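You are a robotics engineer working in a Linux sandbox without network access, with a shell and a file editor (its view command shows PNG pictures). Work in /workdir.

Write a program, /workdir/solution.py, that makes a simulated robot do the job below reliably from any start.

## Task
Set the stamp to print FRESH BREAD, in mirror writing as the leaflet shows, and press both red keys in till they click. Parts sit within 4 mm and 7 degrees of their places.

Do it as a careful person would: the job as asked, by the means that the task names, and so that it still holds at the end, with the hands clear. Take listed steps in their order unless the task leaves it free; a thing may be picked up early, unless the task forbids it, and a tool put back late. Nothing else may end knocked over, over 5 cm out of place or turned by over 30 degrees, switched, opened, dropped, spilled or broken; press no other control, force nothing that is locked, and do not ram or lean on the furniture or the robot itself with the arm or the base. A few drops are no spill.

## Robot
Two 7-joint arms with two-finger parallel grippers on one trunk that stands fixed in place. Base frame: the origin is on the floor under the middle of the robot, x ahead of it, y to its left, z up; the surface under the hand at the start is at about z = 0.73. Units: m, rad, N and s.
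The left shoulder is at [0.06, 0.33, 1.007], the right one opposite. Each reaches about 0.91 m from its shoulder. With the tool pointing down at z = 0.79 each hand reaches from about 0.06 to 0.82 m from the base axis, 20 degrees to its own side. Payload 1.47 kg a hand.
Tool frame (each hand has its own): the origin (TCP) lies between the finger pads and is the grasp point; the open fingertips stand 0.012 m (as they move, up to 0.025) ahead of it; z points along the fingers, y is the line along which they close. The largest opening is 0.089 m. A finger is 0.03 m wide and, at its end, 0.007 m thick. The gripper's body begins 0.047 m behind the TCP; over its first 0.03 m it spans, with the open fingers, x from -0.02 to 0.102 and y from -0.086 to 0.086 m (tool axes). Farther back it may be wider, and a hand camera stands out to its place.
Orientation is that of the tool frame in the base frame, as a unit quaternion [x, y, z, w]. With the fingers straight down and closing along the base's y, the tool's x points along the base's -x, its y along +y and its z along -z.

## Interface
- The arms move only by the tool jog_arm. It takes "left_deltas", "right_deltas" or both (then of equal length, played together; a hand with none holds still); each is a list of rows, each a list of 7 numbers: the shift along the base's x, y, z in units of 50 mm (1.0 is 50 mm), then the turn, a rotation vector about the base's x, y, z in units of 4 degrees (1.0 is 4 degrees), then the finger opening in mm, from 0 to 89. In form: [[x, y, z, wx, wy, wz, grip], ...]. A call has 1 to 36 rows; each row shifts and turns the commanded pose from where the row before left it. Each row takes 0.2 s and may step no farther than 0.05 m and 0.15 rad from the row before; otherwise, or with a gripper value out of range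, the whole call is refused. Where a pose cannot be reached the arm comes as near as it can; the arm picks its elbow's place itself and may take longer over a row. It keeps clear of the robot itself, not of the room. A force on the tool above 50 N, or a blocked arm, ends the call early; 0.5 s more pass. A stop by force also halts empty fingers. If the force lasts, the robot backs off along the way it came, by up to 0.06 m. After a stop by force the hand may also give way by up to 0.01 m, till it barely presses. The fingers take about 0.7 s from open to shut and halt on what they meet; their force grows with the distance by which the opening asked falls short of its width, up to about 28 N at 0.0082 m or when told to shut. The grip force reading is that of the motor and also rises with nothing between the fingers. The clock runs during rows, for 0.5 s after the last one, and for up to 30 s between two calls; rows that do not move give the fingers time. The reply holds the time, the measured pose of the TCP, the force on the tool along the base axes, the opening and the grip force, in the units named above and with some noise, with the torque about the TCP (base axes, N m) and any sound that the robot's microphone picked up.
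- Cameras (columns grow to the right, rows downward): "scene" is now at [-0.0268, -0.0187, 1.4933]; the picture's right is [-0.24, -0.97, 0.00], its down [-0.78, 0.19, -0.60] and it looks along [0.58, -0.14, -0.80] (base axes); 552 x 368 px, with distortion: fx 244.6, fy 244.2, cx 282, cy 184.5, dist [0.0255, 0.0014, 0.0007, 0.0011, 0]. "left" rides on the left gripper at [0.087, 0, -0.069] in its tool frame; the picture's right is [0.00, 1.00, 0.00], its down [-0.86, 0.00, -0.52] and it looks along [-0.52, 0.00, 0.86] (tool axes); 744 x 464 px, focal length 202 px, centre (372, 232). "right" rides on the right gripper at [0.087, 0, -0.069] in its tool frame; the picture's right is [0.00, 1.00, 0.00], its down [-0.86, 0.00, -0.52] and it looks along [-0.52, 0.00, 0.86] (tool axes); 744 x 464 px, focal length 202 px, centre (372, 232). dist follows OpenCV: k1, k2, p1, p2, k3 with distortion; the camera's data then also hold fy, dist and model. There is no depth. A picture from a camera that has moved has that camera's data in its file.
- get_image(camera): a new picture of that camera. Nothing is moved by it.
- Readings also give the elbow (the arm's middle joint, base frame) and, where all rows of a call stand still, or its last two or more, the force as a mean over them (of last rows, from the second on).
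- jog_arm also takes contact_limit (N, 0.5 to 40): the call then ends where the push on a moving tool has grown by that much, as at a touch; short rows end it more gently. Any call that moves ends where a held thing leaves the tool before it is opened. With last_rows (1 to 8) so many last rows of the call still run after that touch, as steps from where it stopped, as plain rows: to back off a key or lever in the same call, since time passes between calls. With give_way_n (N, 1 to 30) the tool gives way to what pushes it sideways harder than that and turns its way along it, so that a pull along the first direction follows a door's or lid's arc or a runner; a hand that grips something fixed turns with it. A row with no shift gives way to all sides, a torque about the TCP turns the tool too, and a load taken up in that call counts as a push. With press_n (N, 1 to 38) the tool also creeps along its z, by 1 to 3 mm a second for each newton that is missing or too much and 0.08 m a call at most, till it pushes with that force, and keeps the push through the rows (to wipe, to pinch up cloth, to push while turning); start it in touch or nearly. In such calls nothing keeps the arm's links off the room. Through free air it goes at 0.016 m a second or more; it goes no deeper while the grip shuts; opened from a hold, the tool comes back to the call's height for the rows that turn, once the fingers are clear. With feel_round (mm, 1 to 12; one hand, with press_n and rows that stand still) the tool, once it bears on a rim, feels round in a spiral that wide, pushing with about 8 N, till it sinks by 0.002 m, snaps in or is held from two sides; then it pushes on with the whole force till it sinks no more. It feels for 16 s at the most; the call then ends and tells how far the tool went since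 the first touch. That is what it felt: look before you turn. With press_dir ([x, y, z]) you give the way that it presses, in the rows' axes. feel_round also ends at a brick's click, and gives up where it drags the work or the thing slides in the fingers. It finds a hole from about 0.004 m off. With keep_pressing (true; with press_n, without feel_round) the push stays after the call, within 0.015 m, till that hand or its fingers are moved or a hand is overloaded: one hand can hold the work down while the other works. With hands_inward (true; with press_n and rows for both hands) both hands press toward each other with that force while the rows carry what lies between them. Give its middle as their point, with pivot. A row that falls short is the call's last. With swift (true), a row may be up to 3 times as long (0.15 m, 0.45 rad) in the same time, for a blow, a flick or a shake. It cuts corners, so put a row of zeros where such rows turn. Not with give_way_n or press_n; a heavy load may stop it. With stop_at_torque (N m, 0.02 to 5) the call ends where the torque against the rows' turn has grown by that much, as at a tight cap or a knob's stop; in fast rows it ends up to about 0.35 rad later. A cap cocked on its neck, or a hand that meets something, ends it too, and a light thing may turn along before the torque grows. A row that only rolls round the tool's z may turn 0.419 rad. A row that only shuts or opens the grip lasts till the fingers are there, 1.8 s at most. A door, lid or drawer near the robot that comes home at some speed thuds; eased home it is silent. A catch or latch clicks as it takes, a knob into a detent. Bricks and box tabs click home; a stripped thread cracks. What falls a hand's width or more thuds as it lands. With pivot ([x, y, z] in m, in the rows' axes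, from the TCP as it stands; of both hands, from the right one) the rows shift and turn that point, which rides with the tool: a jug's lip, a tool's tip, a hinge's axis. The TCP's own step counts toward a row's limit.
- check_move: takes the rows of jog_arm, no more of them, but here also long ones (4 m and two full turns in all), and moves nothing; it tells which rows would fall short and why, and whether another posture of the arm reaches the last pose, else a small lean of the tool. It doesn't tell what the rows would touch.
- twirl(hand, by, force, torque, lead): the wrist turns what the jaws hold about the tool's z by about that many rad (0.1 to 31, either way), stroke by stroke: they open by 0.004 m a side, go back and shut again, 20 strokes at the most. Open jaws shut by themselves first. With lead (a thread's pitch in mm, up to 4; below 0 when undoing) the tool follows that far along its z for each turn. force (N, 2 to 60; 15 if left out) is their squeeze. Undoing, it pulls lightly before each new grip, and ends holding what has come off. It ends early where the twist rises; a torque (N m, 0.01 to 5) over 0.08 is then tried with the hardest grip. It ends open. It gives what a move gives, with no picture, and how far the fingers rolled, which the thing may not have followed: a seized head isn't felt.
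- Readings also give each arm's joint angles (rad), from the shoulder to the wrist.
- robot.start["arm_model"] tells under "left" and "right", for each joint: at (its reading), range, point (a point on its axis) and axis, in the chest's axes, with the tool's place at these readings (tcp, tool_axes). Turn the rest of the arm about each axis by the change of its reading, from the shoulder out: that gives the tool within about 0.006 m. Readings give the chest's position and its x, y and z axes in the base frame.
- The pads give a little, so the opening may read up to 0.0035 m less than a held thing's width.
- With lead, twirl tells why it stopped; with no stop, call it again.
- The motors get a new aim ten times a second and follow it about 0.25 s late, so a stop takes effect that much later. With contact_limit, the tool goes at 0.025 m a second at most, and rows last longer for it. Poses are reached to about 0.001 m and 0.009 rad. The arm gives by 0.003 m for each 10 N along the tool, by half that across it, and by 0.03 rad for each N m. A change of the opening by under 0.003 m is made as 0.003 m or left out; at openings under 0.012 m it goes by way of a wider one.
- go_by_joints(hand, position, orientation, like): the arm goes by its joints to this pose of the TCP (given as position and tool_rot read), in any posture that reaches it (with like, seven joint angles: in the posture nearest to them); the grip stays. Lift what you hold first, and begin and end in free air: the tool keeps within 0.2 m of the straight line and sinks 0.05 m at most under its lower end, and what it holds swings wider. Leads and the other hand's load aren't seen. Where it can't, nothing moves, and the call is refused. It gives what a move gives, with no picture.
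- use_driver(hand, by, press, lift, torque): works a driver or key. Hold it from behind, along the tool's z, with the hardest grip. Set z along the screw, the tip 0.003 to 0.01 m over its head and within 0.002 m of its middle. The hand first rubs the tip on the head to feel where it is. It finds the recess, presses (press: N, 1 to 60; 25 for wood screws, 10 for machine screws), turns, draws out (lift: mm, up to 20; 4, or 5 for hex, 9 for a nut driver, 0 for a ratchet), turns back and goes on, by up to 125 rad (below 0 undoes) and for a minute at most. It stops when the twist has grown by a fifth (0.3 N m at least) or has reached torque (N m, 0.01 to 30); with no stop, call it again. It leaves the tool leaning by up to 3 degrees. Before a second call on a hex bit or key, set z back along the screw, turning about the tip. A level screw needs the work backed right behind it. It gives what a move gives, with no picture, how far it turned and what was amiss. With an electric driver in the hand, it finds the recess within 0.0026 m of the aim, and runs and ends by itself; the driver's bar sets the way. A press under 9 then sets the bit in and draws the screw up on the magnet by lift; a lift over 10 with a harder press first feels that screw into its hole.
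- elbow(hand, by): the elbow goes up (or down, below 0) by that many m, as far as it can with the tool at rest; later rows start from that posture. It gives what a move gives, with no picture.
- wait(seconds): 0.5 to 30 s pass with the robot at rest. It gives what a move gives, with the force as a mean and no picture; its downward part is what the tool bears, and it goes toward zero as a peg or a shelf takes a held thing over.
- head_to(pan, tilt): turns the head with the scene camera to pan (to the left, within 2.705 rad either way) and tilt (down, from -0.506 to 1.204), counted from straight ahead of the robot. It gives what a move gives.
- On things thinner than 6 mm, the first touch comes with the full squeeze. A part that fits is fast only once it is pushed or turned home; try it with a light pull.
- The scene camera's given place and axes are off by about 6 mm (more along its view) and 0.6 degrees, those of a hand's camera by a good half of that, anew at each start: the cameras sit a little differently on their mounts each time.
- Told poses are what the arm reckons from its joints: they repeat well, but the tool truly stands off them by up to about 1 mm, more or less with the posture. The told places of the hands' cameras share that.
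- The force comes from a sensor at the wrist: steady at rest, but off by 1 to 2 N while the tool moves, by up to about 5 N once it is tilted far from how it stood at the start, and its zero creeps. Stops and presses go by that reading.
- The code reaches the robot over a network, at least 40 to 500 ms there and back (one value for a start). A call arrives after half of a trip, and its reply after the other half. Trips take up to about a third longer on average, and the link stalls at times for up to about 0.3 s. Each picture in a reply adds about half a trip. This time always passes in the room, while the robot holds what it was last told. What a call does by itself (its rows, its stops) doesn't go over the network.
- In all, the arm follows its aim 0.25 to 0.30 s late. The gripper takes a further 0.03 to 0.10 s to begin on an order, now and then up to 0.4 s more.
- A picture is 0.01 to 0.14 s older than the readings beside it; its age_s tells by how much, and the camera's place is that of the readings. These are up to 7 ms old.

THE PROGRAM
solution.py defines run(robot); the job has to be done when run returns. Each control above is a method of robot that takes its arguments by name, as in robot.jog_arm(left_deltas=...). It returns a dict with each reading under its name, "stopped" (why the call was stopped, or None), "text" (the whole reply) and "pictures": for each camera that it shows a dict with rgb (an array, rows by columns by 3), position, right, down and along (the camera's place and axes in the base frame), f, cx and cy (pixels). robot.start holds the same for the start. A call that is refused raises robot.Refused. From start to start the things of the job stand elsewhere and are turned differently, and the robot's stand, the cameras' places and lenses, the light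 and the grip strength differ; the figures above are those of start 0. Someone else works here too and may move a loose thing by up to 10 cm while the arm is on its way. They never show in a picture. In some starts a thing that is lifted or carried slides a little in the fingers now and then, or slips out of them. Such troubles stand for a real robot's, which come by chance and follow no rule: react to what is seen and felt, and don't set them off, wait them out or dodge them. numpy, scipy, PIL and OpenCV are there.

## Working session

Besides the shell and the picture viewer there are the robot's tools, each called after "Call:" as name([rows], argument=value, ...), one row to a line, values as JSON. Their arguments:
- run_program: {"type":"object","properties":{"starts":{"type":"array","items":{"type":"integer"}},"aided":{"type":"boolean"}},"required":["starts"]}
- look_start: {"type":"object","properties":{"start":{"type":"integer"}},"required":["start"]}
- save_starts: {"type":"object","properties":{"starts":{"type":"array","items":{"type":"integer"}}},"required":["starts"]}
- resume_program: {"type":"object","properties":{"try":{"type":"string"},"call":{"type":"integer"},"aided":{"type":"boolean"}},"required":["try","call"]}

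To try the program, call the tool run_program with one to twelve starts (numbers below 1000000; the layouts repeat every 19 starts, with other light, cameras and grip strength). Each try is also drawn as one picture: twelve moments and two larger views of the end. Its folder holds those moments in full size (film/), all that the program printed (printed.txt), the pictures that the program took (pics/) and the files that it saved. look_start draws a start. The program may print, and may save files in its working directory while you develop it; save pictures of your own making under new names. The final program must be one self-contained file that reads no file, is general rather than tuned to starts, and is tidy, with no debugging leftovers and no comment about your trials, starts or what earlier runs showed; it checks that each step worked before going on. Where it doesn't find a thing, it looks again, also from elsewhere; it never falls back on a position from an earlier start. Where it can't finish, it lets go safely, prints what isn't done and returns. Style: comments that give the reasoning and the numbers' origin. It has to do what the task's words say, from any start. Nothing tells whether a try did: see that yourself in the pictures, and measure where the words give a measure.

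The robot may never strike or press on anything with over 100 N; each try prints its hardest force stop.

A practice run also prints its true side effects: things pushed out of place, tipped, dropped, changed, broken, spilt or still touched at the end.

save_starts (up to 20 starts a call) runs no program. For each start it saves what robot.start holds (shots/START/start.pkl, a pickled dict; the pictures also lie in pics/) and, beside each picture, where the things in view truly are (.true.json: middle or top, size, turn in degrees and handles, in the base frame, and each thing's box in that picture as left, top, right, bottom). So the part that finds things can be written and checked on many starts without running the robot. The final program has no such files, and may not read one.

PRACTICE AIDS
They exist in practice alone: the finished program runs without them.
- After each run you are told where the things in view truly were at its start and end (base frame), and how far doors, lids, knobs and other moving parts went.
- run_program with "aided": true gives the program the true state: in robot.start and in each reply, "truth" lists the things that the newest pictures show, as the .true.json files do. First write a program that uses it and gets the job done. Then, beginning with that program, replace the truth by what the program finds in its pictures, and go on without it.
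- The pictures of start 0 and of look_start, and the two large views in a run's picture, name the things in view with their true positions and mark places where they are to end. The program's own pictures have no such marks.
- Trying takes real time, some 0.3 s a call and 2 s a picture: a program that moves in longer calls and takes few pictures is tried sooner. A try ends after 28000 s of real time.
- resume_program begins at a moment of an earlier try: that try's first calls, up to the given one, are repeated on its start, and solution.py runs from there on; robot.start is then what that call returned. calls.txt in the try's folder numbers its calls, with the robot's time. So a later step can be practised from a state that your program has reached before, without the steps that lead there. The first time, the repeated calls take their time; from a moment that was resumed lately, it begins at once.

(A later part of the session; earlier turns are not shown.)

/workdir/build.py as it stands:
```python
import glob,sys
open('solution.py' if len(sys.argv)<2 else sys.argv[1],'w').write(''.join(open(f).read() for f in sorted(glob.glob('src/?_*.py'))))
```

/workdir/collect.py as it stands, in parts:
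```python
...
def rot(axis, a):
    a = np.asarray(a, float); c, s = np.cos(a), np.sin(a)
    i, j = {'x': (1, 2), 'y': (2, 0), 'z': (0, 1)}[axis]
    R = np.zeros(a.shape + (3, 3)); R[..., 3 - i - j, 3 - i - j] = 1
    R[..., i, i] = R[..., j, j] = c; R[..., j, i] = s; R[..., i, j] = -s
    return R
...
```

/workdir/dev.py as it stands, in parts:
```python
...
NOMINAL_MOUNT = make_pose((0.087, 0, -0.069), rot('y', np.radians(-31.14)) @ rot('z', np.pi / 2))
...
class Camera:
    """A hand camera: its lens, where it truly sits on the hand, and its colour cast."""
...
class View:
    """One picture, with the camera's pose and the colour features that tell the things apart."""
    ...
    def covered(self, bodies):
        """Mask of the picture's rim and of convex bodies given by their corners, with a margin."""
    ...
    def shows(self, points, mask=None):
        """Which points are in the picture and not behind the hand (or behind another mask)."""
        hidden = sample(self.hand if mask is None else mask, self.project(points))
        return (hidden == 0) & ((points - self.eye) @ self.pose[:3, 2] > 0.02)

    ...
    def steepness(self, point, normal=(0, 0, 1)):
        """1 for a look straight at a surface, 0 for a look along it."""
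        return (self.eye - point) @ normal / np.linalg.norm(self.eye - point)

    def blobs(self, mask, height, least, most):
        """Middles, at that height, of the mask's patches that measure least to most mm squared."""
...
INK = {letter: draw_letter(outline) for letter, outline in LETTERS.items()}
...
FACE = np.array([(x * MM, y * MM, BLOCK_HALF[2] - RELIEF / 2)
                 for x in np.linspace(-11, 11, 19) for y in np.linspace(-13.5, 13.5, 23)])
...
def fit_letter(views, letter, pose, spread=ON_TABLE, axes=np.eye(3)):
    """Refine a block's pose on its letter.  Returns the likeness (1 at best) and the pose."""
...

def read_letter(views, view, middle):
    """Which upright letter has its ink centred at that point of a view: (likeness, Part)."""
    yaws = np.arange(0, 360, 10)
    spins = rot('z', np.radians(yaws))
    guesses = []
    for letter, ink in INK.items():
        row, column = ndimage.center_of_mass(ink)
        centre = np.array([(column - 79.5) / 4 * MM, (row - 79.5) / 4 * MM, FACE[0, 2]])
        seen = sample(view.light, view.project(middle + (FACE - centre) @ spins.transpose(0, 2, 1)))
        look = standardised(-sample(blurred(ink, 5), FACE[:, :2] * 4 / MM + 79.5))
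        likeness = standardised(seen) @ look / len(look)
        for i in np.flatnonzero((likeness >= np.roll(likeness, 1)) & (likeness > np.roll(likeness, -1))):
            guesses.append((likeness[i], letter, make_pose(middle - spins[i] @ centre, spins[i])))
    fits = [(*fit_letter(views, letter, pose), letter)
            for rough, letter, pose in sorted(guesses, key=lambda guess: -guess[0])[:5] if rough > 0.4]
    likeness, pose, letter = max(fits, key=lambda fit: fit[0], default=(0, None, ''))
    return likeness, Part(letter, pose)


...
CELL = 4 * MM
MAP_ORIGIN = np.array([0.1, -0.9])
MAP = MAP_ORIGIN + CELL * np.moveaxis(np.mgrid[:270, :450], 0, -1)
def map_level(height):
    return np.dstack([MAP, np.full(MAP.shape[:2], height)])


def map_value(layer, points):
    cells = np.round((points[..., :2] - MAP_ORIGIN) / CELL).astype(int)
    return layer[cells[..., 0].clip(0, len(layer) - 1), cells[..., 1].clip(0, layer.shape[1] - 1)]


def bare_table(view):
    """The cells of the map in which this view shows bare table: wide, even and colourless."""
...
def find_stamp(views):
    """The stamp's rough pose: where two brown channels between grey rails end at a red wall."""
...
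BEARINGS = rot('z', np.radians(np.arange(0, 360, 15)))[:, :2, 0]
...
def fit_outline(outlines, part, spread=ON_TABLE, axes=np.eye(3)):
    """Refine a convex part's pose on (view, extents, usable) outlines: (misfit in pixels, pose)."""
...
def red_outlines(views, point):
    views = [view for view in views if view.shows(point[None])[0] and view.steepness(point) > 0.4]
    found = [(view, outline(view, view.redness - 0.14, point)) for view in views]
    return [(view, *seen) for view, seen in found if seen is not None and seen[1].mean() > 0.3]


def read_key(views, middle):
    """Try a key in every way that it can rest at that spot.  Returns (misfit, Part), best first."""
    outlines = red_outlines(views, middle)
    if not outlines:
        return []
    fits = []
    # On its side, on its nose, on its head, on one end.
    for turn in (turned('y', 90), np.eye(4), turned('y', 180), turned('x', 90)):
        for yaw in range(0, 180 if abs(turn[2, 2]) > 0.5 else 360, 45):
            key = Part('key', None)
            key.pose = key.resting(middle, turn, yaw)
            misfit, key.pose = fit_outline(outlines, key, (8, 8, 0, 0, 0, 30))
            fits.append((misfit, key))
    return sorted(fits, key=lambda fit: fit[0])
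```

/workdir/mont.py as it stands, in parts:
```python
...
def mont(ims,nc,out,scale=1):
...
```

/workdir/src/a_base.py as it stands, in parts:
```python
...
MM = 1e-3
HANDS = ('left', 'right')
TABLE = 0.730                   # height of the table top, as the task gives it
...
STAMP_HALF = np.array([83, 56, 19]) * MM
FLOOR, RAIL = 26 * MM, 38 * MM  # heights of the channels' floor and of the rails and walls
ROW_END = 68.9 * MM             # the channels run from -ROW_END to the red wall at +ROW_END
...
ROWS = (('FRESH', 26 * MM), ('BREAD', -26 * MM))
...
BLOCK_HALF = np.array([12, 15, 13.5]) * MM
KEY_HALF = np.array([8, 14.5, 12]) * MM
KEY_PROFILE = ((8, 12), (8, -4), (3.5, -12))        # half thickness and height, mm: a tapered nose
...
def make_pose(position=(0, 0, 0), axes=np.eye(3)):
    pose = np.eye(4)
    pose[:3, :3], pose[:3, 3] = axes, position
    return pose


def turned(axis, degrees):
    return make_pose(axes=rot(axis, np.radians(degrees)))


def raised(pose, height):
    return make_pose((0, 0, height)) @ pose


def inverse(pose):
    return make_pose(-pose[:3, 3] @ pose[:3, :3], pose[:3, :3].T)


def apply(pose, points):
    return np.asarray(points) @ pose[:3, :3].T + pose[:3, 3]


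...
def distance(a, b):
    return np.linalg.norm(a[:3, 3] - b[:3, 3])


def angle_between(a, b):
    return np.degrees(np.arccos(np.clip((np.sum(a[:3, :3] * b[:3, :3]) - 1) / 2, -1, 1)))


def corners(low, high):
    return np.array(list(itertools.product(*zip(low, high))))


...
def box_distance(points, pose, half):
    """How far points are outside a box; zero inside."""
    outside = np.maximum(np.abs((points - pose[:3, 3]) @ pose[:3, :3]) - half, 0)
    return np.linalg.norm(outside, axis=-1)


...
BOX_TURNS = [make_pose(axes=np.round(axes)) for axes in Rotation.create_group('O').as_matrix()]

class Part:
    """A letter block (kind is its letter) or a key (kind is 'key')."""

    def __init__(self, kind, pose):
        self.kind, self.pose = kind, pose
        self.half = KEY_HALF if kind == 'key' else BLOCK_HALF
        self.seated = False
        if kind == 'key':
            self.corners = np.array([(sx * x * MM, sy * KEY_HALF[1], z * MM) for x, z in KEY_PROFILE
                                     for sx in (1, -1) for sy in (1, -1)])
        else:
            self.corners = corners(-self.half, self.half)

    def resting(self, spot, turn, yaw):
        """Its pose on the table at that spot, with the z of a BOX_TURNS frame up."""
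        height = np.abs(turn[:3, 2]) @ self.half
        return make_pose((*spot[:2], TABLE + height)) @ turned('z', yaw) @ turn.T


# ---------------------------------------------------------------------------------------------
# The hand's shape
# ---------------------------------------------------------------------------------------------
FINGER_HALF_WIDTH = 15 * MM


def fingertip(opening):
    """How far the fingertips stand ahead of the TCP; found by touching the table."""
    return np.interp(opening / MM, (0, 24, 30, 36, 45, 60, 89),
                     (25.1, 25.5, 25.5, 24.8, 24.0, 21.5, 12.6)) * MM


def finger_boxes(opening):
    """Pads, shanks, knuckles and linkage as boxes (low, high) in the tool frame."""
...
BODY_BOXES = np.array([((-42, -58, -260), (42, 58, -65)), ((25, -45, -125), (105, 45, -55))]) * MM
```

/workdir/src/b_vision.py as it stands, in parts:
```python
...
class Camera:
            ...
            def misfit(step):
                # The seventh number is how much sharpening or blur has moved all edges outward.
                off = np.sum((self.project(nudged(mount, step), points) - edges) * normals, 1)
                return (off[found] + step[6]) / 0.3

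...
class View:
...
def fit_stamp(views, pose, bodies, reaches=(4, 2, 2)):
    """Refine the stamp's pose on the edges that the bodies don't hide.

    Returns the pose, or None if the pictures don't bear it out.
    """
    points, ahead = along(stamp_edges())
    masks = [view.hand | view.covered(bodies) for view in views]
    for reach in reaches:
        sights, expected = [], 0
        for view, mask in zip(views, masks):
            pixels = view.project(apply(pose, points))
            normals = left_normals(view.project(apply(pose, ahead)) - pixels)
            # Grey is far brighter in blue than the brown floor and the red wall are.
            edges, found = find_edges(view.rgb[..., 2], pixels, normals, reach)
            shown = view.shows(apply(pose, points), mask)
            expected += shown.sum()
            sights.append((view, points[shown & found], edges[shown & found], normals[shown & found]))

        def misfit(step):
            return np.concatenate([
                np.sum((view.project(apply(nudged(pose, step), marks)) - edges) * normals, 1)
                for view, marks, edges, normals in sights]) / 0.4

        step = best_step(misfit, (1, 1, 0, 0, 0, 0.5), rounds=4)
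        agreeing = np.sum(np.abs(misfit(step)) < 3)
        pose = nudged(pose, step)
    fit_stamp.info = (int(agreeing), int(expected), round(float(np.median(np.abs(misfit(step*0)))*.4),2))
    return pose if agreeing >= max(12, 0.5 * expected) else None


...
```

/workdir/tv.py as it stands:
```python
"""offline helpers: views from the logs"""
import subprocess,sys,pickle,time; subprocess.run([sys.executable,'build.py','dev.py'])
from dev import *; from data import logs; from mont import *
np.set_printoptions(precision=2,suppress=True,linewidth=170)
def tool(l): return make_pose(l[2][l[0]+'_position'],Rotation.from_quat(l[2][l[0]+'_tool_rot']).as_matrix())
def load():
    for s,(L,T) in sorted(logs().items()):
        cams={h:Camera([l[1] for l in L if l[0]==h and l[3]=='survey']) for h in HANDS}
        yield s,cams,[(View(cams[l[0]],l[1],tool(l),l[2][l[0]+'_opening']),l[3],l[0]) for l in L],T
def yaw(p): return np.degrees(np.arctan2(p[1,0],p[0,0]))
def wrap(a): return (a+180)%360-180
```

View /workdir/v/a.png

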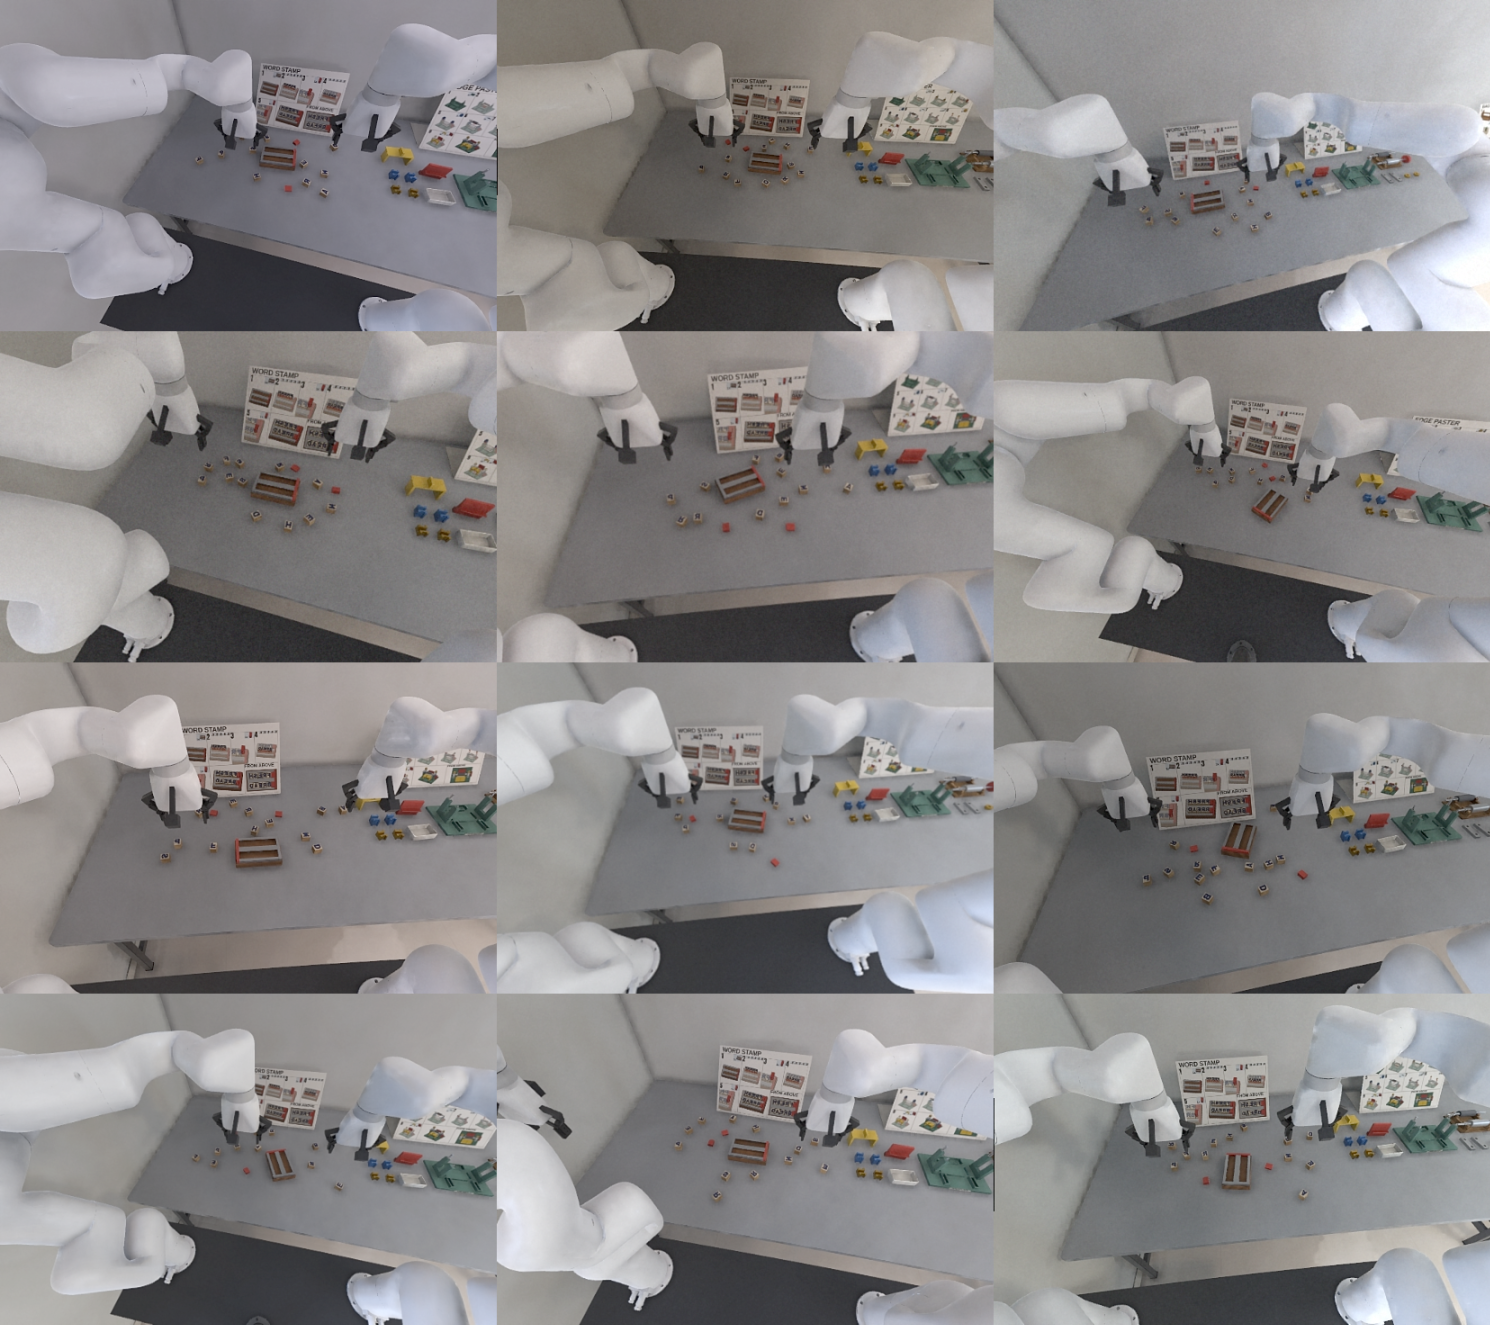

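```bash
cd /workdir && ls runs/ | head -40; ls runs/00[1-4]*/pics | head -40; cat solution.py | head -60
```

```text
002_start0
003_start0
004_start0
005_start0
006_start1
006_start13
006_start15
006_start17
006_start2
006_start4
006_start5
006_start6
006_start8
007_start0
008_start0
009_start0
010_start0
011_start0
runs/002_start0/pics:
000_left.json
000_left.png
000_right.json
000_right.png
000_scene.json
000_scene.png
003_right.json
003_right.png
006_right.json
006_right.png
008_right.json
008_right.png
010_right.json
010_right.png
013_right.json
013_right.png
015_right.json
015_right.png
018_right.json
018_right.png
020_right.json
020_right.png
023_right.json
023_right.png
025_right.json
025_right.png
027_right.json
027_right.png
030_right.json
030_right.png
032_right.json
032_right.png

runs/003_start0/pics:
000_left.json
000_left.png
000_right.json
000_right.png
000_scene.json
import numpy as np
def run(robot):
    h='right'
    def show(tag,r):
        extra=[l for l in r['text'].split('\n') if not l.startswith(('left','right','chest','head','time'))]
        print(tag,r[h+'_position'],r.get(h+'_mean force',r[h+'_force']),r[h+'_moment'],extra)
    show('start',robot.start)
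    for i in range(16):
        r=robot.jog_arm(right_deltas=[[0,0,-.03,0,0,0,0]]+[[0]*7]*2); show(i,r)
        if r[h+'_force'][2]>36: break
    show('up',robot.jog_arm(right_deltas=[[0,0,.5,0,0,0,0]]*2))
    show('again',robot.jog_arm(right_deltas=[[0,0,-.04,0,0,0,0]]*25,contact_limit=3))
```

```bash
cd /workdir && ls v/ | head -40; python3 - <<'EOF'
from tv import *
best=None
import glob,json
for s,cams,V,T in load():
    if s!=2: continue
    sv=[v for v,t,h in V if t=='survey']
    mont([gam(np.clip(v.rgb,0,255)) for v in sv],2,'v/a.png')
EOF
```

```text
a.png
b.png
c.png
```

View /workdir/v/a.png

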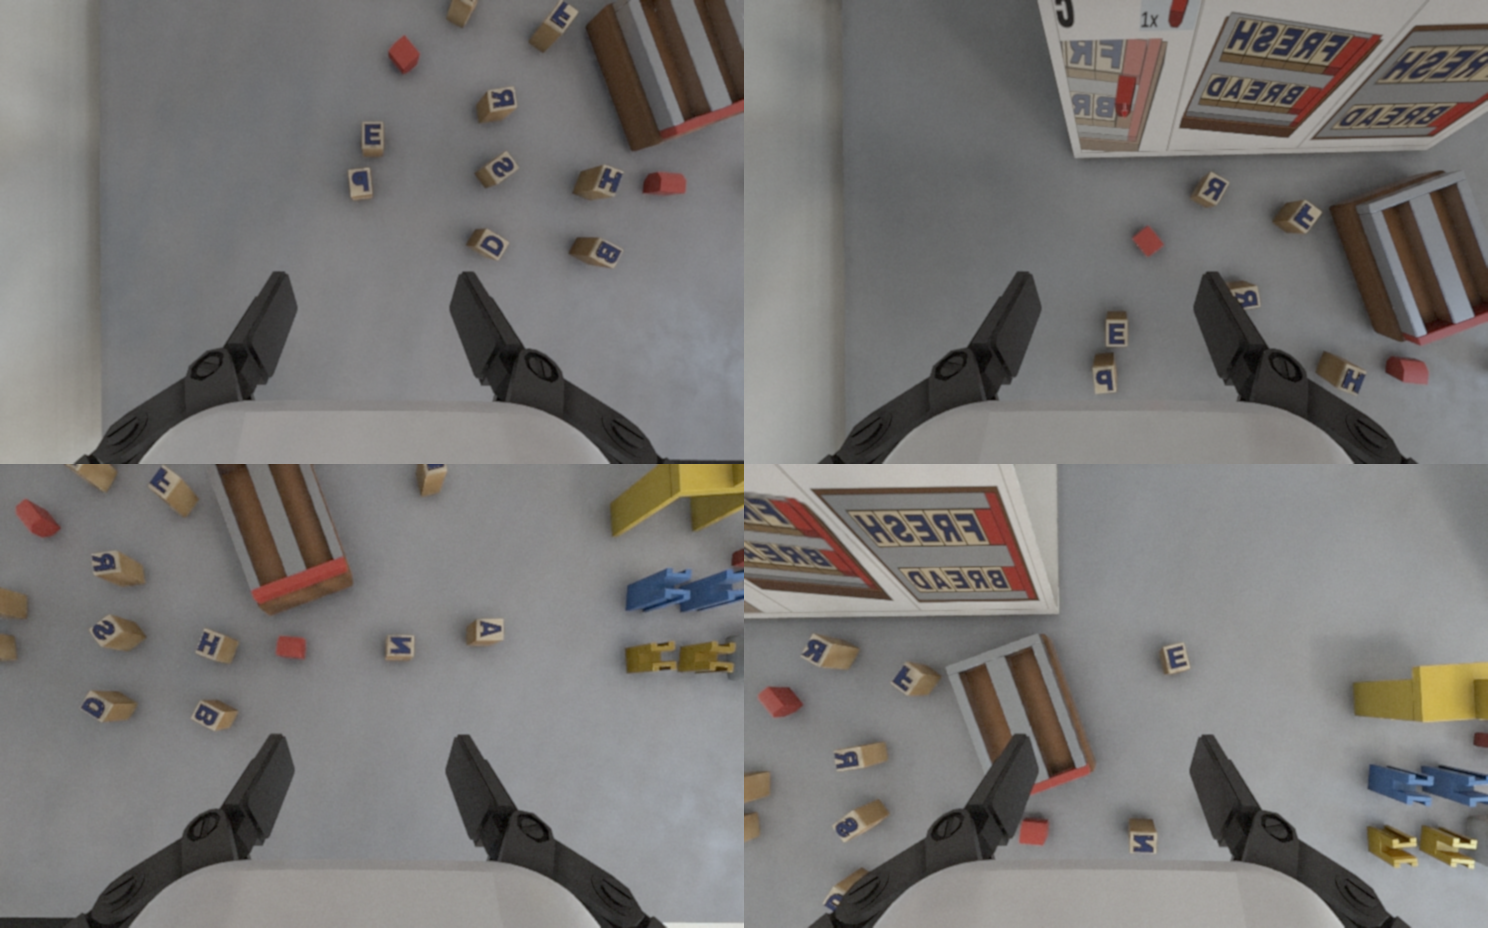

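```bash
cd /workdir && python3 - <<'EOF'
s=open('src/b_vision.py').read()
s=s.replace("""    fit_stamp.info = (int(agreeing), int(expected), round(float(np.median(np.abs(misfit(step*0)))*.4),2))
""","")
open('src/b_vision.py','w').write(s)
EOF
cat > src/c_arm.py <<'EOF'


# ---------------------------------------------------------------------------------------------
# The arms
# ---------------------------------------------------------------------------------------------
# From robot.start['arm_model']: the joints turn about z, y, z, y, z, y, z in turn, and these
# links lead from the shoulder to the elbow, on to the wrist and on to the TCP.
UPPER_ARM, FOREARM, HAND_LINK = np.array([(52.5, 0, 293), (-77.5, 0, 342.5), (-76, 0, 246.8)]) * MM
# The joints' ranges less 0.12 rad, so that small corrections stay possible; the elbow is also
# kept bent, because a stretched arm can't follow straight lines.
JOINT_LOW = np.array([-2.93, -1.90, -2.93, 0.62, -2.93, -1.53, -2.93])
JOINT_HIGH = np.array([2.93, 1.93, 2.93, 3.03, 2.93, 2.98, 2.93])
WIDE = 89 * MM


class Arm:
    """One arm: its kinematics, its newest readings and its basic moves."""

    def __init__(self, robot, hand):
        self.robot, self.hand = robot, hand
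        self.side = 1 if hand == 'left' else -1
        self.shoulder = np.array([0.06, 0.33 * self.side, 1.007])
        self.signs = np.array([-self.side, 1] * 3 + [-self.side])
        self.camera = None
        self.grip = WIDE                # the opening asked for
        self.held = None                # the Part in the fingers
        self.grasp = None               # the tool's pose in the held part's frame
        self.read(robot.start)

    def read(self, reply):
        axes = Rotation.from_quat(reply[self.hand + '_tool_rot']).as_matrix()
        self.pose = make_pose(reply[self.hand + '_position'], axes)
        self.joints = np.array(reply[self.hand + '_joint angles'])
        self.opening = reply[self.hand + '_opening']
        self.force = np.array(reply[self.hand + '_force'])
        self.stopped, self.text = reply['stopped'], reply['text']
        if self.held:
            self.held.pose = self.pose @ inverse(self.grasp)

    def shape(self, joints):
        """The tool's poses, the elbow's places and the wrist's places for rows of joint angles."""
        angles = (joints * self.signs).T
        upper = rot('z', angles[0]) @ rot('y', angles[1]) @ rot('z', angles[2])
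        fore = upper @ rot('y', angles[3])
        hand = fore @ rot('z', angles[4]) @ rot('y', angles[5])
        elbow = self.shoulder + upper @ UPPER_ARM
        wrist = elbow + fore @ FOREARM
        tool = np.tile(np.eye(4), (len(joints), 1, 1))
        tool[:, :3, :3], tool[:, :3, 3] = hand @ rot('z', angles[6] + np.pi), wrist + hand @ HAND_LINK
        return tool, elbow, wrist

    def postures(self, pose):
        """Rows of joint angles that reach a pose, one for each of many rolls of the forearm."""
        roll = np.radians(np.arange(-120, 121, 6.0))
        span = (pose[:3, 3] - self.shoulder) @ pose[:3, :3]
        across = np.hypot(span[0], span[1]) + 1e-9
        upper, fore = np.linalg.norm(UPPER_ARM), np.linalg.norm(FOREARM)
        straight = np.arctan2(UPPER_ARM[0], UPPER_ARM[2]) - np.arctan2(FOREARM[0], FOREARM[2])
        # The wrist lies off the tool's axis, so its place and the last joint depend on each other.
        swing = np.zeros_like(roll)
        for _ in range(8):
            wrist = np.stack([-across * np.cos(swing), across * np.sin(swing), span[2] + 0 * swing], 1)
            wrist -= HAND_LINK
            cosine = (np.sum(wrist ** 2, 1) - upper ** 2 - fore ** 2) / (2 * upper * fore)
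            bend = straight + np.arccos(cosine.clip(-1, 1))
            chord = UPPER_ARM @ rot('y', bend) + FOREARM
            swing = np.arcsin((-chord[:, 0] * np.sin(roll) / across).clip(-1, 1))
        spin = -swing - np.arctan2(span[1], span[0])
        pitch = np.arctan2(chord[:, 0] * np.cos(roll), chord[:, 2]) - np.arctan2(wrist[:, 0], wrist[:, 2])
        root = (pose[:3, :3] @ rot('z', -spin - np.pi) @ rot('y', -pitch) @ rot('z', -roll)
                @ rot('y', -bend))
        joints = np.concatenate([np.stack([
            np.arctan2(sign * root[:, 1, 2], sign * root[:, 0, 2]),
            sign * np.arccos(root[:, 2, 2].clip(-1, 1)),
            np.arctan2(sign * root[:, 2, 1], -sign * root[:, 2, 0]), bend, roll, pitch, spin], 1)
            for sign in (1, -1)])
        joints = ((joints + np.pi) % (2 * np.pi) - np.pi) * self.signs
        joints = joints[((joints > JOINT_LOW) & (joints < JOINT_HIGH)).all(1)]
        return joints[np.abs(self.shape(joints)[0] - pose).max((1, 2)) < 2 * MM]

    def jog(self, target, grip=None, **options):
        """Move the tool in a straight line, by at most 25 mm and 6 degrees a row."""
        self.grip = self.grip if grip is None else grip
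        shift = target[:3, 3] - self.pose[:3, 3]
        turn = Rotation.from_matrix(target[:3, :3] @ self.pose[:3, :3].T).as_rotvec(degrees=True)
        count = 1 + int(max(np.linalg.norm(shift) / 0.025, np.linalg.norm(turn) / 6))
        self.play([[*shift / 0.05 / count, *turn / 4 / count, self.grip / MM]] * count, **options)

    def set_grip(self, grip):
        self.grip = grip
        self.play([[0] * 6 + [grip / MM]] * 2)

    def play(self, rows, **options):
        rows = np.array(rows, float).tolist()
        self.read(self.robot.jog_arm(**{self.hand + '_deltas': rows}, **options))

    def swing_to(self, joints):
        """Go to a posture by the joints.  Returns whether the arm got there."""
        pose = self.shape(joints[None])[0][0]
        try:
            self.read(self.robot.go_by_joints(
                hand=self.hand, position=pose[:3, 3].tolist(), like=joints.tolist(),
                orientation=Rotation.from_matrix(pose[:3, :3]).as_quat().tolist()))
        except self.robot.Refused:
            return False
        return distance(self.pose, pose) < 5 * MM and angle_between(self.pose, pose) < 3

    def snapshot(self):
        """A picture with the readings that belong to it."""
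        return self.robot.get_image(camera=self.hand)['pictures'][self.hand], self.pose, self.opening
EOF
grep -n "text\|stopped" collect.py | head; python3 - <<'EOF'
import pickle
s=pickle.load(open('/workdir/shots/0/start.pkl','rb')); print(s.keys()); print(s.get('stopped'), s['text'][:300])
EOF
```

```text
61:        print('go',h,np.round(p,3),'err',np.round((np.array(s.last[h+'_position'])-p)*1e3,1),'dq',np.round(np.array(s.last[h+'_joint angles'])-q,2),s.last['stopped'],'dt',round(s.last['time']-t0,1),'max dq',np.abs(q-q0).max().round(1),'minz',path[0][:,2].min().round(3))
dict_keys(['stopped', 'text', 'time', 'left_position', 'left_tool_rot', 'left_force', 'left_moment', 'left_opening', 'left_finger_force', 'left_joint angles', 'left_elbow', 'right_position', 'right_tool_rot', 'right_force', 'right_moment', 'right_opening', 'right_finger_force', 'right_joint angles', 'right_elbow', 'chest position', 'chest axes', 'head pan, tilt', 'pictures', 'arm_model'])
None time: 0.0
left_position: [0.3738, 0.1171, 1.0692]
left_tool_rot: [0.0, 1.0, 0.0, 0.0]
left_force: [0.0, 0.0, 0.0]
left_moment: [0.0, 0.0, 0.0]
left_opening: 0.0888
left_finger_force: 0.2
left_joint angles: [1.061, -0.37, -0.382, 2.086, -0.136, 1.401, -2.416]
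left_elbow: [0.048, 0.3922, 1.2982]
right
```

```bash
cd /workdir && python3 - <<'EOF'
s=open('src/a_base.py').read()
old=s[s.index("class Part:"):s.index("# ---------------------------------------------------------------------------------------------\n# The hand's shape")]
new='''class Part:
    """A letter block (kind is its letter) or a key (kind is 'key')."""

    def __init__(self, kind, pose=None):
        self.kind, self.pose = kind, pose
        self.slot = None                # its pose in the stamp's frame, once it sits there
        self.doubtful = False           # the pictures so far leave open which way it lies
        if kind == 'key':
            self.half = KEY_HALF
            self.corners = np.array([(sx * x * MM, sy * KEY_HALF[1], z * MM) for x, z in KEY_PROFILE
                                     for sx in (1, -1) for sy in (1, -1)])
        else:
            self.half = BLOCK_HALF
            self.corners = corners(-self.half, self.half)

    def resting(self, spot, turn, yaw):
        """Its pose on the table at that spot, with the z of a BOX_TURNS frame up."""
        height = np.abs(turn[:3, 2]) @ self.half
        return make_pose((*spot[:2], TABLE + height)) @ turned('z', yaw) @ turn.T

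    def width(self, grasp):
        """Its width between the fingers for that pose of the tool in its frame."""
        return 2 * self.half[np.abs(grasp[:3, 1]).argmax()]


'''
s=s.replace(old,new)
open('src/a_base.py','w').write(s)

s=open('src/b_vision.py').read()
old=s[s.index("def read_key(views, middle):"):]
new='''def read_key(views, middle):
    """Try a key in every way that it can rest at that spot.  Returns (misfit in pixels, Part)."""
    key, outlines, fits = Part('key'), red_outlines(views, middle), []
    if not outlines:
        return np.inf, key
    # On its side, on its nose, on its head, on one end.
    for turn in (turned('y', 90), np.eye(4), turned('y', 180), turned('x', 90)):
        for yaw in range(0, 180 if abs(turn[2, 2]) > 0.5 else 360, 45):
            key.pose = key.resting(middle, turn, yaw)
            fits.append(fit_outline(outlines, key, (8, 8, 0, 0, 0, 30)))
    misfit, key.pose = min(fits, key=lambda fit: fit[0])
    rival = min(other for other, pose in fits if pose[:3, 2] @ key.pose[:3, 2] < 0.7)
    # The tapered nose shows only in a look along the key's length.
    key.doubtful = rival < 1.3 * misfit or all(
        abs(view.steepness(middle, key.pose[:3, 1])) < 0.4 for view, _, _ in outlines)
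    return misfit, key
'''
s=s.replace(old,new)
open('src/b_vision.py','w').write(s)
EOF
cat > src/d_room.py <<'EOF'


# ---------------------------------------------------------------------------------------------
# What is known of the room
# ---------------------------------------------------------------------------------------------
HOVER = TABLE + 0.125           # at this height of the TCP, hand and load clear the filled stamp
PARK = np.array([0, -0.55, 0, 2.3, 0, 1.39, 0])     # hand drawn up in front of its own shoulder
FINGER_GAP = 3 * MM             # kept between the fingers and other things


def hover(pose):
    return raised(pose, HOVER - pose[2, 3])


def hand_skin(opening, finger_spacing):
    return np.concatenate([skin(*box, finger_spacing) for box in finger_boxes(opening)]
                          + [skin(*box, 3 * finger_spacing) for box in BODY_BOXES])


class Room:
    """The stamp, the parts and all else that the arms must keep off."""

    def __init__(self):
        self.stamp = None
        self.parts = []
        self.bare = np.zeros(MAP.shape[:2], bool)       # seen as table
        self.explained = self.bare.copy()               # taken up by the kit, now or earlier
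        # Until the table has been seen: low things anywhere, tall ones beyond the kit's area.
        self.heights = TABLE + np.where(MAP[..., 0] < 0.78, 0.08, 1)
        # A wall looks like more table, so the hands go no farther sideways than the kit needs.
        self.side_limit = {1: 0.5, -1: 0.5}
        self.skins = {}

    def loose(self, kind=None):
        return [part for part in self.parts if part.slot is None and kind in (None, part.kind)]

    def boxes(self, without=None):
        """Pose and half size of the stamp and of each part."""
        stamp = [] if self.stamp is None else [(raised(self.stamp, STAMP_HALF[2]), STAMP_HALF)]
        return stamp + [(part.pose, part.half) for part in self.parts if part is not without]

    # -- learning from pictures ----------------------------------------------------------------
    def locate_stamp(self, views):
        """Measure where the stamp is, searching if it has moved.  Returns whether it was seen."""
        bodies = [apply(part.pose, part.corners) for part in self.parts]
        pose = None if self.stamp is None else fit_stamp(views, self.stamp, bodies)
        if pose is None and (rough := find_stamp(views)) is not None:
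            bodies += [apply(rough @ part.slot, part.corners)
                       for part in self.parts if part.slot is not None]
            pose = fit_stamp(views, rough, bodies, (4, 4, 2, 2))
        if pose is not None:
            self.stamp = pose
            for part in self.parts:
                if part.slot is not None:
                    part.pose = pose @ part.slot
        return pose is not None

    def take_stock(self, views, held=None):
        """Bring the loose parts up to date: refine those in view, drop the gone, add the new."""
        in_front = [apply(part.pose, 1.2 * part.corners)
                    for part in self.parts if part is held or part.slot is not None]
        if self.stamp is not None:
            in_front.append(apply(raised(self.stamp, STAMP_HALF[2]), corners(-STAMP_HALF, STAMP_HALF)))
        hidden = {view: view.hand | view.covered(in_front) for view in views}
        for part in self.loose():
            clear = [view for view in views if view.steepness(part.pose[:3, 3]) > 0.6
                     and view.shows(apply(part.pose, part.corners), hidden[view]).all()]
            if part is not held and clear and not self.confirm(part, clear):
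                self.parts.remove(part)
        # Areas in square millimetres: the ink of one letter, and a key from any side.
        sightings = [(view, point, is_key) for view in views for is_key, points in (
            (False, view.blobs(view.blueness > 0.06, TABLE + 0.026, 80, 600)),
            (True, view.blobs(view.redness > 0.14, TABLE + 0.009, 300, 1600))) for point in points]
        # The steepest look at a thing comes first, as it reads best.
        for view, point, is_key in sorted(sightings, key=lambda seen: -seen[0].steepness(seen[1])):
            if (view.steepness(point) > 0.5 and view.shows(point[None], hidden[view])[0]
                    and self.on_open_table(point) and not self.part_at(point, held)):
                score, part = read_key(views, point) if is_key else read_letter(views, view, point)
                if score < 1.7 if is_key else score > 0.8:
                    self.parts.append(part)
        self.map_obstacles(held)

    @staticmethod
    def confirm(part, views):
        """Whether a part is still where it was; if so, its pose is refined."""
        if part.kind == 'key':
            outlines = red_outlines(views, part.pose[:3, 3])
            misfit, pose = fit_outline(outlines, part) if outlines else (np.inf, part.pose)
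            alike = misfit < (1.0 if len(views) == 1 else 1.7)
        else:
            likeness, pose = fit_letter(views, part.kind, part.pose)
            alike = likeness > 0.75
        if not alike or distance(pose, part.pose) > 6 * MM:
            return False
        part.pose = pose
        return True

    def part_at(self, point, held=None):
        return next((part for part in self.parts if part is not held
                     and np.linalg.norm(part.pose[:2, 3] - point[:2]) < 0.018), None)

    def on_open_table(self, point):
        """Real parts have table round them, unlike those drawn on the leaflet."""
        ring = point[:2] + np.concatenate([0.03 * BEARINGS, 0.045 * BEARINGS])
        return np.mean(map_value(self.bare | self.explained, ring)) > 0.45

    def map_obstacles(self, held=None):
        """Guess the height of all that is neither table nor kit."""
        for pose, half in self.boxes(held):
            # 25 mm round a thing of the kit is its shadow, or is hidden by it.
            self.explained |= box_distance(map_level(pose[2, 3]), pose, half) < 0.025
            side = 1 if pose[1, 3] > 0 else -1
            self.side_limit[side] = max(self.side_limit[side], abs(pose[1, 3]) + 0.09)
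        free = self.bare | self.explained
        free |= np.cumsum(free, 0) == 0                 # the robot's side of the table's edge
        things = ndimage.binary_opening(~free, np.ones((3, 3)))
        bulky = ndimage.binary_opening(things, np.ones((12, 12)))
        # The leaflet leans back by 25 degrees: it rises a little over 2 mm for each millimetre.
        rows = np.arange(len(MAP))[:, None]
        behind = rows - np.maximum.accumulate(np.where(bulky, 0, rows))
        depth = np.maximum(ndimage.distance_transform_edt(bulky), 0.85 * behind) * CELL
        self.heights = TABLE + 0.04 * things + 2.5 * depth

    # -- keeping clear -------------------------------------------------------------------------
    def skin(self, opening, spacing):
        size = (round(opening / MM), spacing)
        if size not in self.skins:
            self.skins[size] = hand_skin(opening, spacing)
        return self.skins[size]

    def hand_fits(self, pose, opening, part, gap):
        """Whether the hand can be at a pose among the things, and so come straight down to it."""
        points = apply(pose, self.skin(opening, 5 * MM))
        if np.any(points[:, 2] < map_value(self.heights, points)):
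            return False
        points = points[points[:, 2] < TABLE + 0.06]
        for box, half in self.boxes(part):
            top = box[2, 3] + np.abs(box[2, :3]) @ half
            low = points[points[:, 2] < top + 0.5 * MM] * (1, 1, 0) + (0, 0, box[2, 3])
            if distance(box, pose) < 0.3 and np.any(box_distance(low, box, half) < gap):
                return False
        return True

    def intrusions(self, arm, joints, other, other_joints, with_hand=True):
        """For rows of joint angles: how far the arm is too low, too far out, too near the other."""
        tool, elbow, wrist = arm.shape(joints)
        bones = bone_points(tool, elbow, wrist)
        # The links are up to 0.13 m thick.
        points = (bones[:, :6, None] + 0.065 * np.vstack([np.eye(3), -np.eye(3)])).reshape(len(joints), -1, 3)
        if with_hand:
            shell = self.skin(arm.opening if arm.held else WIDE, 0.02)
            if arm.held:
                shell = np.vstack([shell, apply(inverse(arm.grasp), arm.held.corners)])
            points = np.hstack([points, shell @ tool[:, :3, :3].transpose(0, 2, 1) + tool[:, None, :3, 3]])
        floor = np.maximum(map_value(self.heights, points), TABLE + 0.055) + 0.015
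        out = arm.side * points[..., 1] - self.side_limit[arm.side]
        others = bone_points(*other.shape(other_joints[None]))[0]
        apart = np.linalg.norm(bones[:, :, None] - others, axis=-1).min((1, 2))
        # The elbow's housing stands out sideways, so the elbow gets a limit of its own.
        return np.stack([(floor - points[..., 2]).max(1), out.max(1),
                         arm.side * elbow[:, 1] - 0.4, 0.21 - apart], 1).clip(0)


def bone_points(tool, elbow, wrist):
    """Six points along the forearm, then four on to the TCP."""
    return np.concatenate([np.linspace(elbow, wrist, 6, axis=1),
                           np.linspace(wrist, tool[:, :3, 3], 5, axis=1)[:, 1:]], 1)
EOF
cat > src/e_plan.py <<'EOF'


# ---------------------------------------------------------------------------------------------
# Planning
# ---------------------------------------------------------------------------------------------
OPEN_BY = 10 * MM               # the fingers come down and let go this much wider than a part
ENTRY = 3 * MM                  # a block goes down this far short of its neighbour, then slides up
# Leans of the tool about its closing line, best first; above 0 the camera's side goes down, and
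# beyond 30 degrees the camera would meet the table.  A flip goes from one extreme to the other.
LEANS = (0, -10, 10, -20, 20, -30, 30, -45, -60)
FLIPS = (-60, 30)
# One frame for each face of a box that can be up.
UPS = list({tuple(turn[:3, 2]): turn for turn in BOX_TURNS}.values())


def slot_pose(y, index):
    """The place in the stamp's frame of a row's block, counted from the far end, or of its key."""
    if index < 5:
        # Each block has 0.2 mm of play.
        return make_pose((-ROW_END + BLOCK_HALF[0] + 24.2 * MM * index, y, FLOOR + BLOCK_HALF[2]))
    return make_pose((ROW_END - KEY_HALF[0] - 0.4 * MM, y, FLOOR + KEY_HALF[2]))


def finger_pose(turn, lean, width, limits):
    """The tool's pose in a part's frame, leaning from the z of a frame and closing along its y.

    Each of the two limits is (direction, level): the fingertips' edge keeps just above that level.
    """
    axes = (turn @ turned('y', 180 - lean))[:3, :3]
    directions = [direction for direction, _ in limits] + [axes[:, 1]]
    levels = [level + FINGER_HALF_WIDTH * abs(axes[:, 0] @ direction) for direction, level in limits]
    return make_pose(np.linalg.solve(directions, levels + [0]) - fingertip(width) * axes[:, 2], axes)


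def slot_grasps(part):
    """Grasps of an upright part that leave the fingers above the rails and off its neighbour."""
    for lean, back in itertools.product(LEANS[:5], (0, 4 * MM)):
        for turn in (np.eye(4), turned('z', 180)):
            # The key goes in last, right beside a block, and its fingers overhang the red wall.
            edge = -part.half[0] + (2 if part.kind == 'key' else 3) * MM + back
            limits = [(np.array([0, 0, 1]), RAIL - FLOOR + 1.5 * MM - part.half[2]),
                      (np.array([1, 0, 0]), edge)]
            yield abs(lean) / 10 + 100 * back, finger_pose(turn, lean, 2 * part.half[1], limits)


def table_grasps(part, pose):
    """Grasps to set a part down again, either as it rests or flipped by a quarter turn."""
    for turn in BOX_TURNS:
        ahead, closing, up = turn[:3, :3].T
        if pose[2, :3] @ up < 0.9:
            continue
        width = 2 * np.abs(closing) @ part.half
        above_table = (up, 2.5 * MM - np.abs(up) @ part.half)
        for lean, shift in itertools.product(LEANS, (0, 7 * MM, -7 * MM)):
            centred = shift - FINGER_HALF_WIDTH * np.cos(np.radians(lean))
            # With a lean, the fingertips' lower corner comes toward the middle, to keep the hold.
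            centred += 6 * MM * np.sin(np.radians(lean))
            yield (abs(lean) / 10 + 200 * abs(shift),
                   finger_pose(turn, lean, width, [above_table, (ahead, centred)]))
        for lean in FLIPS:
            next_up = np.sign(lean) * -ahead
            yield (2 + (lean > 0), finger_pose(turn, lean, width, [
                above_table, (next_up, 2.5 * MM - np.abs(next_up) @ part.half)]))


class Planner:
    """Chooses hands, grasps, places to set a part down, and the arms' ways."""

    def __init__(self, room, arms):
        self.room, self.arms = room, arms
        self.failed = []                # (arm, tool pose) that didn't work and aren't tried again
        self.spots, self.known = [], {}
        self.random = np.random.default_rng(0)

    def other(self, arm):
        return self.arms[1 - self.arms.index(arm)]

    def arms_for(self, point):
        """The nearer arm first; one that is already out gets a head start."""
        return sorted(self.arms, key=lambda arm: np.linalg.norm(point - arm.shoulder)
                      - 0.1 * (np.abs(arm.joints - PARK).max() > 0.1))

    def free_postures(self, arm, pose, with_hand=True):
        """The postures for a pose that keep clear, the most natural one first."""
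        joints = arm.postures(pose)
        if len(joints):
            joints = joints[~self.room.intrusions(arm, joints, self.other(arm), PARK, with_hand).any(1)]
        strain = joints ** 2 @ (0.1, 0, 1, 0, 0.3, 0, 0) + 0.02 * np.sum((joints - arm.joints) ** 2, 1)
        return joints[np.argsort(strain)]

    def approach(self, arm, pose, opening, part, gap=FINGER_GAP):
        """The posture from which the hand can go straight down to a pose, or None."""
        if any(arm is tried and distance(pose, at) < 3 * MM and angle_between(pose, at) < 5
               for tried, at in self.failed) or not self.room.hand_fits(pose, opening, part, gap):
            return None
        low = self.free_postures(arm, pose, with_hand=False)
        if not len(low):
            return None
        return next((joints for joints in self.free_postures(arm, hover(pose))
                     if np.abs(low - joints).max(1).min() < 0.45), None)

    def start_search(self, part, slot):
        """Choose some roomy spots within easy reach of a hand, well apart from each other."""
        self.known = {}
        grid = np.array(list(itertools.product(np.arange(0.38, 0.69, 0.02),
                                               np.arange(-0.32, 0.33, 0.02), [TABLE + 0.012])))
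        room = map_value(ndimage.distance_transform_edt(
            (self.room.bare | self.room.explained) & (self.room.heights <= TABLE)) * CELL, grid)
        for box, half in self.room.boxes(part):
            room = np.minimum(room, box_distance(grid, box, half))
        way = sum(np.linalg.norm(grid - pose[:3, 3], axis=1) for pose in (part.pose, self.room.stamp @ slot))
        merit = np.minimum(room, 0.08) - 0.05 * way - 0.2 * np.abs(grid[:, 0] - 0.5)
        self.spots = []
        for i in np.argsort(-merit):
            if room[i] > 0.04 and all(np.linalg.norm(grid[i] - spot) > 0.1 for spot in self.spots):
                self.spots.append(grid[i])
        del self.spots[5:]

    def pick(self, part, slot, most=3):
        """(arm, grasp, posture) that gets a part to its slot with the fewest stops, or None."""
        self.start_search(part, slot)
        for stops in range(most + 1):
            if choice := self.pick_within(part, part.pose, slot, stops):
                return choice

    def place(self, arm, slot, fewest=0):
        """(the held part's next pose, posture, whether that is its slot), or None."""
        self.start_search(arm.held, slot)
        for stops in range(fewest, 4):
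            if choice := self.place_within(arm.held, arm, arm.grasp, slot, stops):
                return (*choice, stops == 0)

    def pick_within(self, part, pose, slot, stops):
        """A way to take a part from that pose so that so many stops on the table will do."""
        # Each quarter turn that the part is from upright takes a stop.
        if round(1 - pose[2, 2]) > stops:
            return None
        grasps = table_grasps(part, pose) if stops else slot_grasps(part)
        options = [(cost + 0.5 * rank, arm, grasp) for cost, grasp in grasps
                   for rank, arm in enumerate(self.arms_for(pose[:3, 3]))]
        for _, arm, grasp in sorted(options, key=lambda option: option[0]):
            if stops and not self.next_ups(part, grasp, stops):
                continue
            joints = self.approach(arm, pose @ grasp, part.width(grasp) + OPEN_BY, part)
            if joints is not None and self.place_within(part, arm, grasp, slot, stops):
                return arm, grasp, joints

    def place_within(self, part, arm, grasp, slot, stops):
        """(pose, posture) to put a held part so that so many stops, this one included, will do."""
        opening = part.width(grasp) + OPEN_BY
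        if stops == 0:
            seat = self.room.stamp @ slot
            if not self.suits_slot(part, grasp):
                return None
            joints = self.approach(arm, seat @ grasp, opening, part, gap=1 * MM)
            return None if joints is None else (seat, joints)
        for index, spot in enumerate(self.spots):
            for up, yaw in itertools.product(self.next_ups(part, grasp, stops), range(0, 360, 30)):
                state, rest = (index, up, yaw, stops), part.resting(spot, UPS[up], yaw)
                if self.known.get(state, True):
                    joints = self.approach(arm, rest @ grasp, opening, part, gap=3 * FINGER_GAP)
                    if joints is not None:
                        if state not in self.known:
                            self.known[state] = bool(self.pick_within(part, rest, slot, stops - 1))
                        if self.known[state]:
                            return rest, joints

    @staticmethod
    def suits_slot(part, grasp):
        """Held across its length, about upright, and with the fingertips short of the rails."""
        tips = apply(grasp, [(x, 0, fingertip(part.width(grasp)))
                             for x in (-FINGER_HALF_WIDTH, FINGER_HALF_WIDTH)])
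        return (abs(grasp[1, 1]) > 0.9 and grasp[2, 2] < -0.9
                and tips[:, 2].min() + part.half[2] > RAIL - FLOOR - 1 * MM)

    @staticmethod
    def next_ups(part, grasp, stops):
        """Which UPS a part so held can be set down with, if so many stops are to do."""
        tips = apply(grasp, [(x, 0, fingertip(part.width(grasp)))
                             for x in (-FINGER_HALF_WIDTH, FINGER_HALF_WIDTH)])
        return [index for index, up in enumerate(turn[:3, 2] for turn in UPS)
                if round(1 - up[2]) < stops and grasp[:3, 2] @ up < -0.35 and grasp[:3, 0] @ up > -0.6
                and (tips @ up).min() > -np.abs(up) @ part.half]

    def press(self, key):
        """(arm, tool pose in the key's frame, posture) to set the shut fingertips on a key."""
        for lean, edge, yaw in itertools.product(LEANS[:5], (0, 1, -1), (90, 270, 0, 180)):
            # The tips are 30 mm wide and the block beside the key stands higher than the key,
            # so they press a little toward the red wall, and with their lower corner if they lean.
            if lean == 0 or edge == np.sign(lean):
                touch = (make_pose((2.5 * MM, 0, key.half[2])) @ turned('z', yaw) @ turned('y', 180 - lean)
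                         @ make_pose((-edge * (FINGER_HALF_WIDTH - 6 * MM * (lean == 0)), 0, -fingertip(0))))
                for arm in self.arms_for(key.pose[:3, 3]):
                    joints = self.approach(arm, key.pose @ touch, 0, key, gap=1.5 * MM)
                    if joints is not None:
                        return arm, touch, joints

    def lookout(self, point, directions):
        """(arm, posture) that aims a camera at a point from the first direction that is in reach."""
        for direction in directions:
            turn = Rotation.align_vectors([-direction], [(0, 0, 1)])[0].as_matrix()
            poses = [make_pose(point + 0.24 * direction, turn) @ turned('z', roll) @ inverse(NOMINAL_MOUNT)
                     for roll in range(0, 360, 30)]
            for pose, arm in itertools.product(sorted(poses, key=lambda pose: pose[2, 2]),
                                               self.arms_for(point)):
                if len(joints := self.free_postures(arm, pose)):
                    return arm, joints[0]

    def route(self, arm, goal, first_try=0):
        """Postures to pass on the way to a goal: straight in the joints, or bowed till it is clear."""
        other, start = self.other(arm), arm.joints
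        # An arm that starts out too near something may stay as near.
        allowed = self.room.intrusions(arm, np.array([start, goal]), other, other.joints).max(0) + 2 * MM
        for attempt in range(first_try, 300):
            # Drawing the shoulder back lifts the hand; if that won't do, chance has to help.
            bow = np.array([0, -0.1 * min(attempt, 3), 0, 0, 0, 0, 0])
            if attempt > 3:
                bow += self.random.normal(0, 0.1 + 0.002 * attempt, 7)
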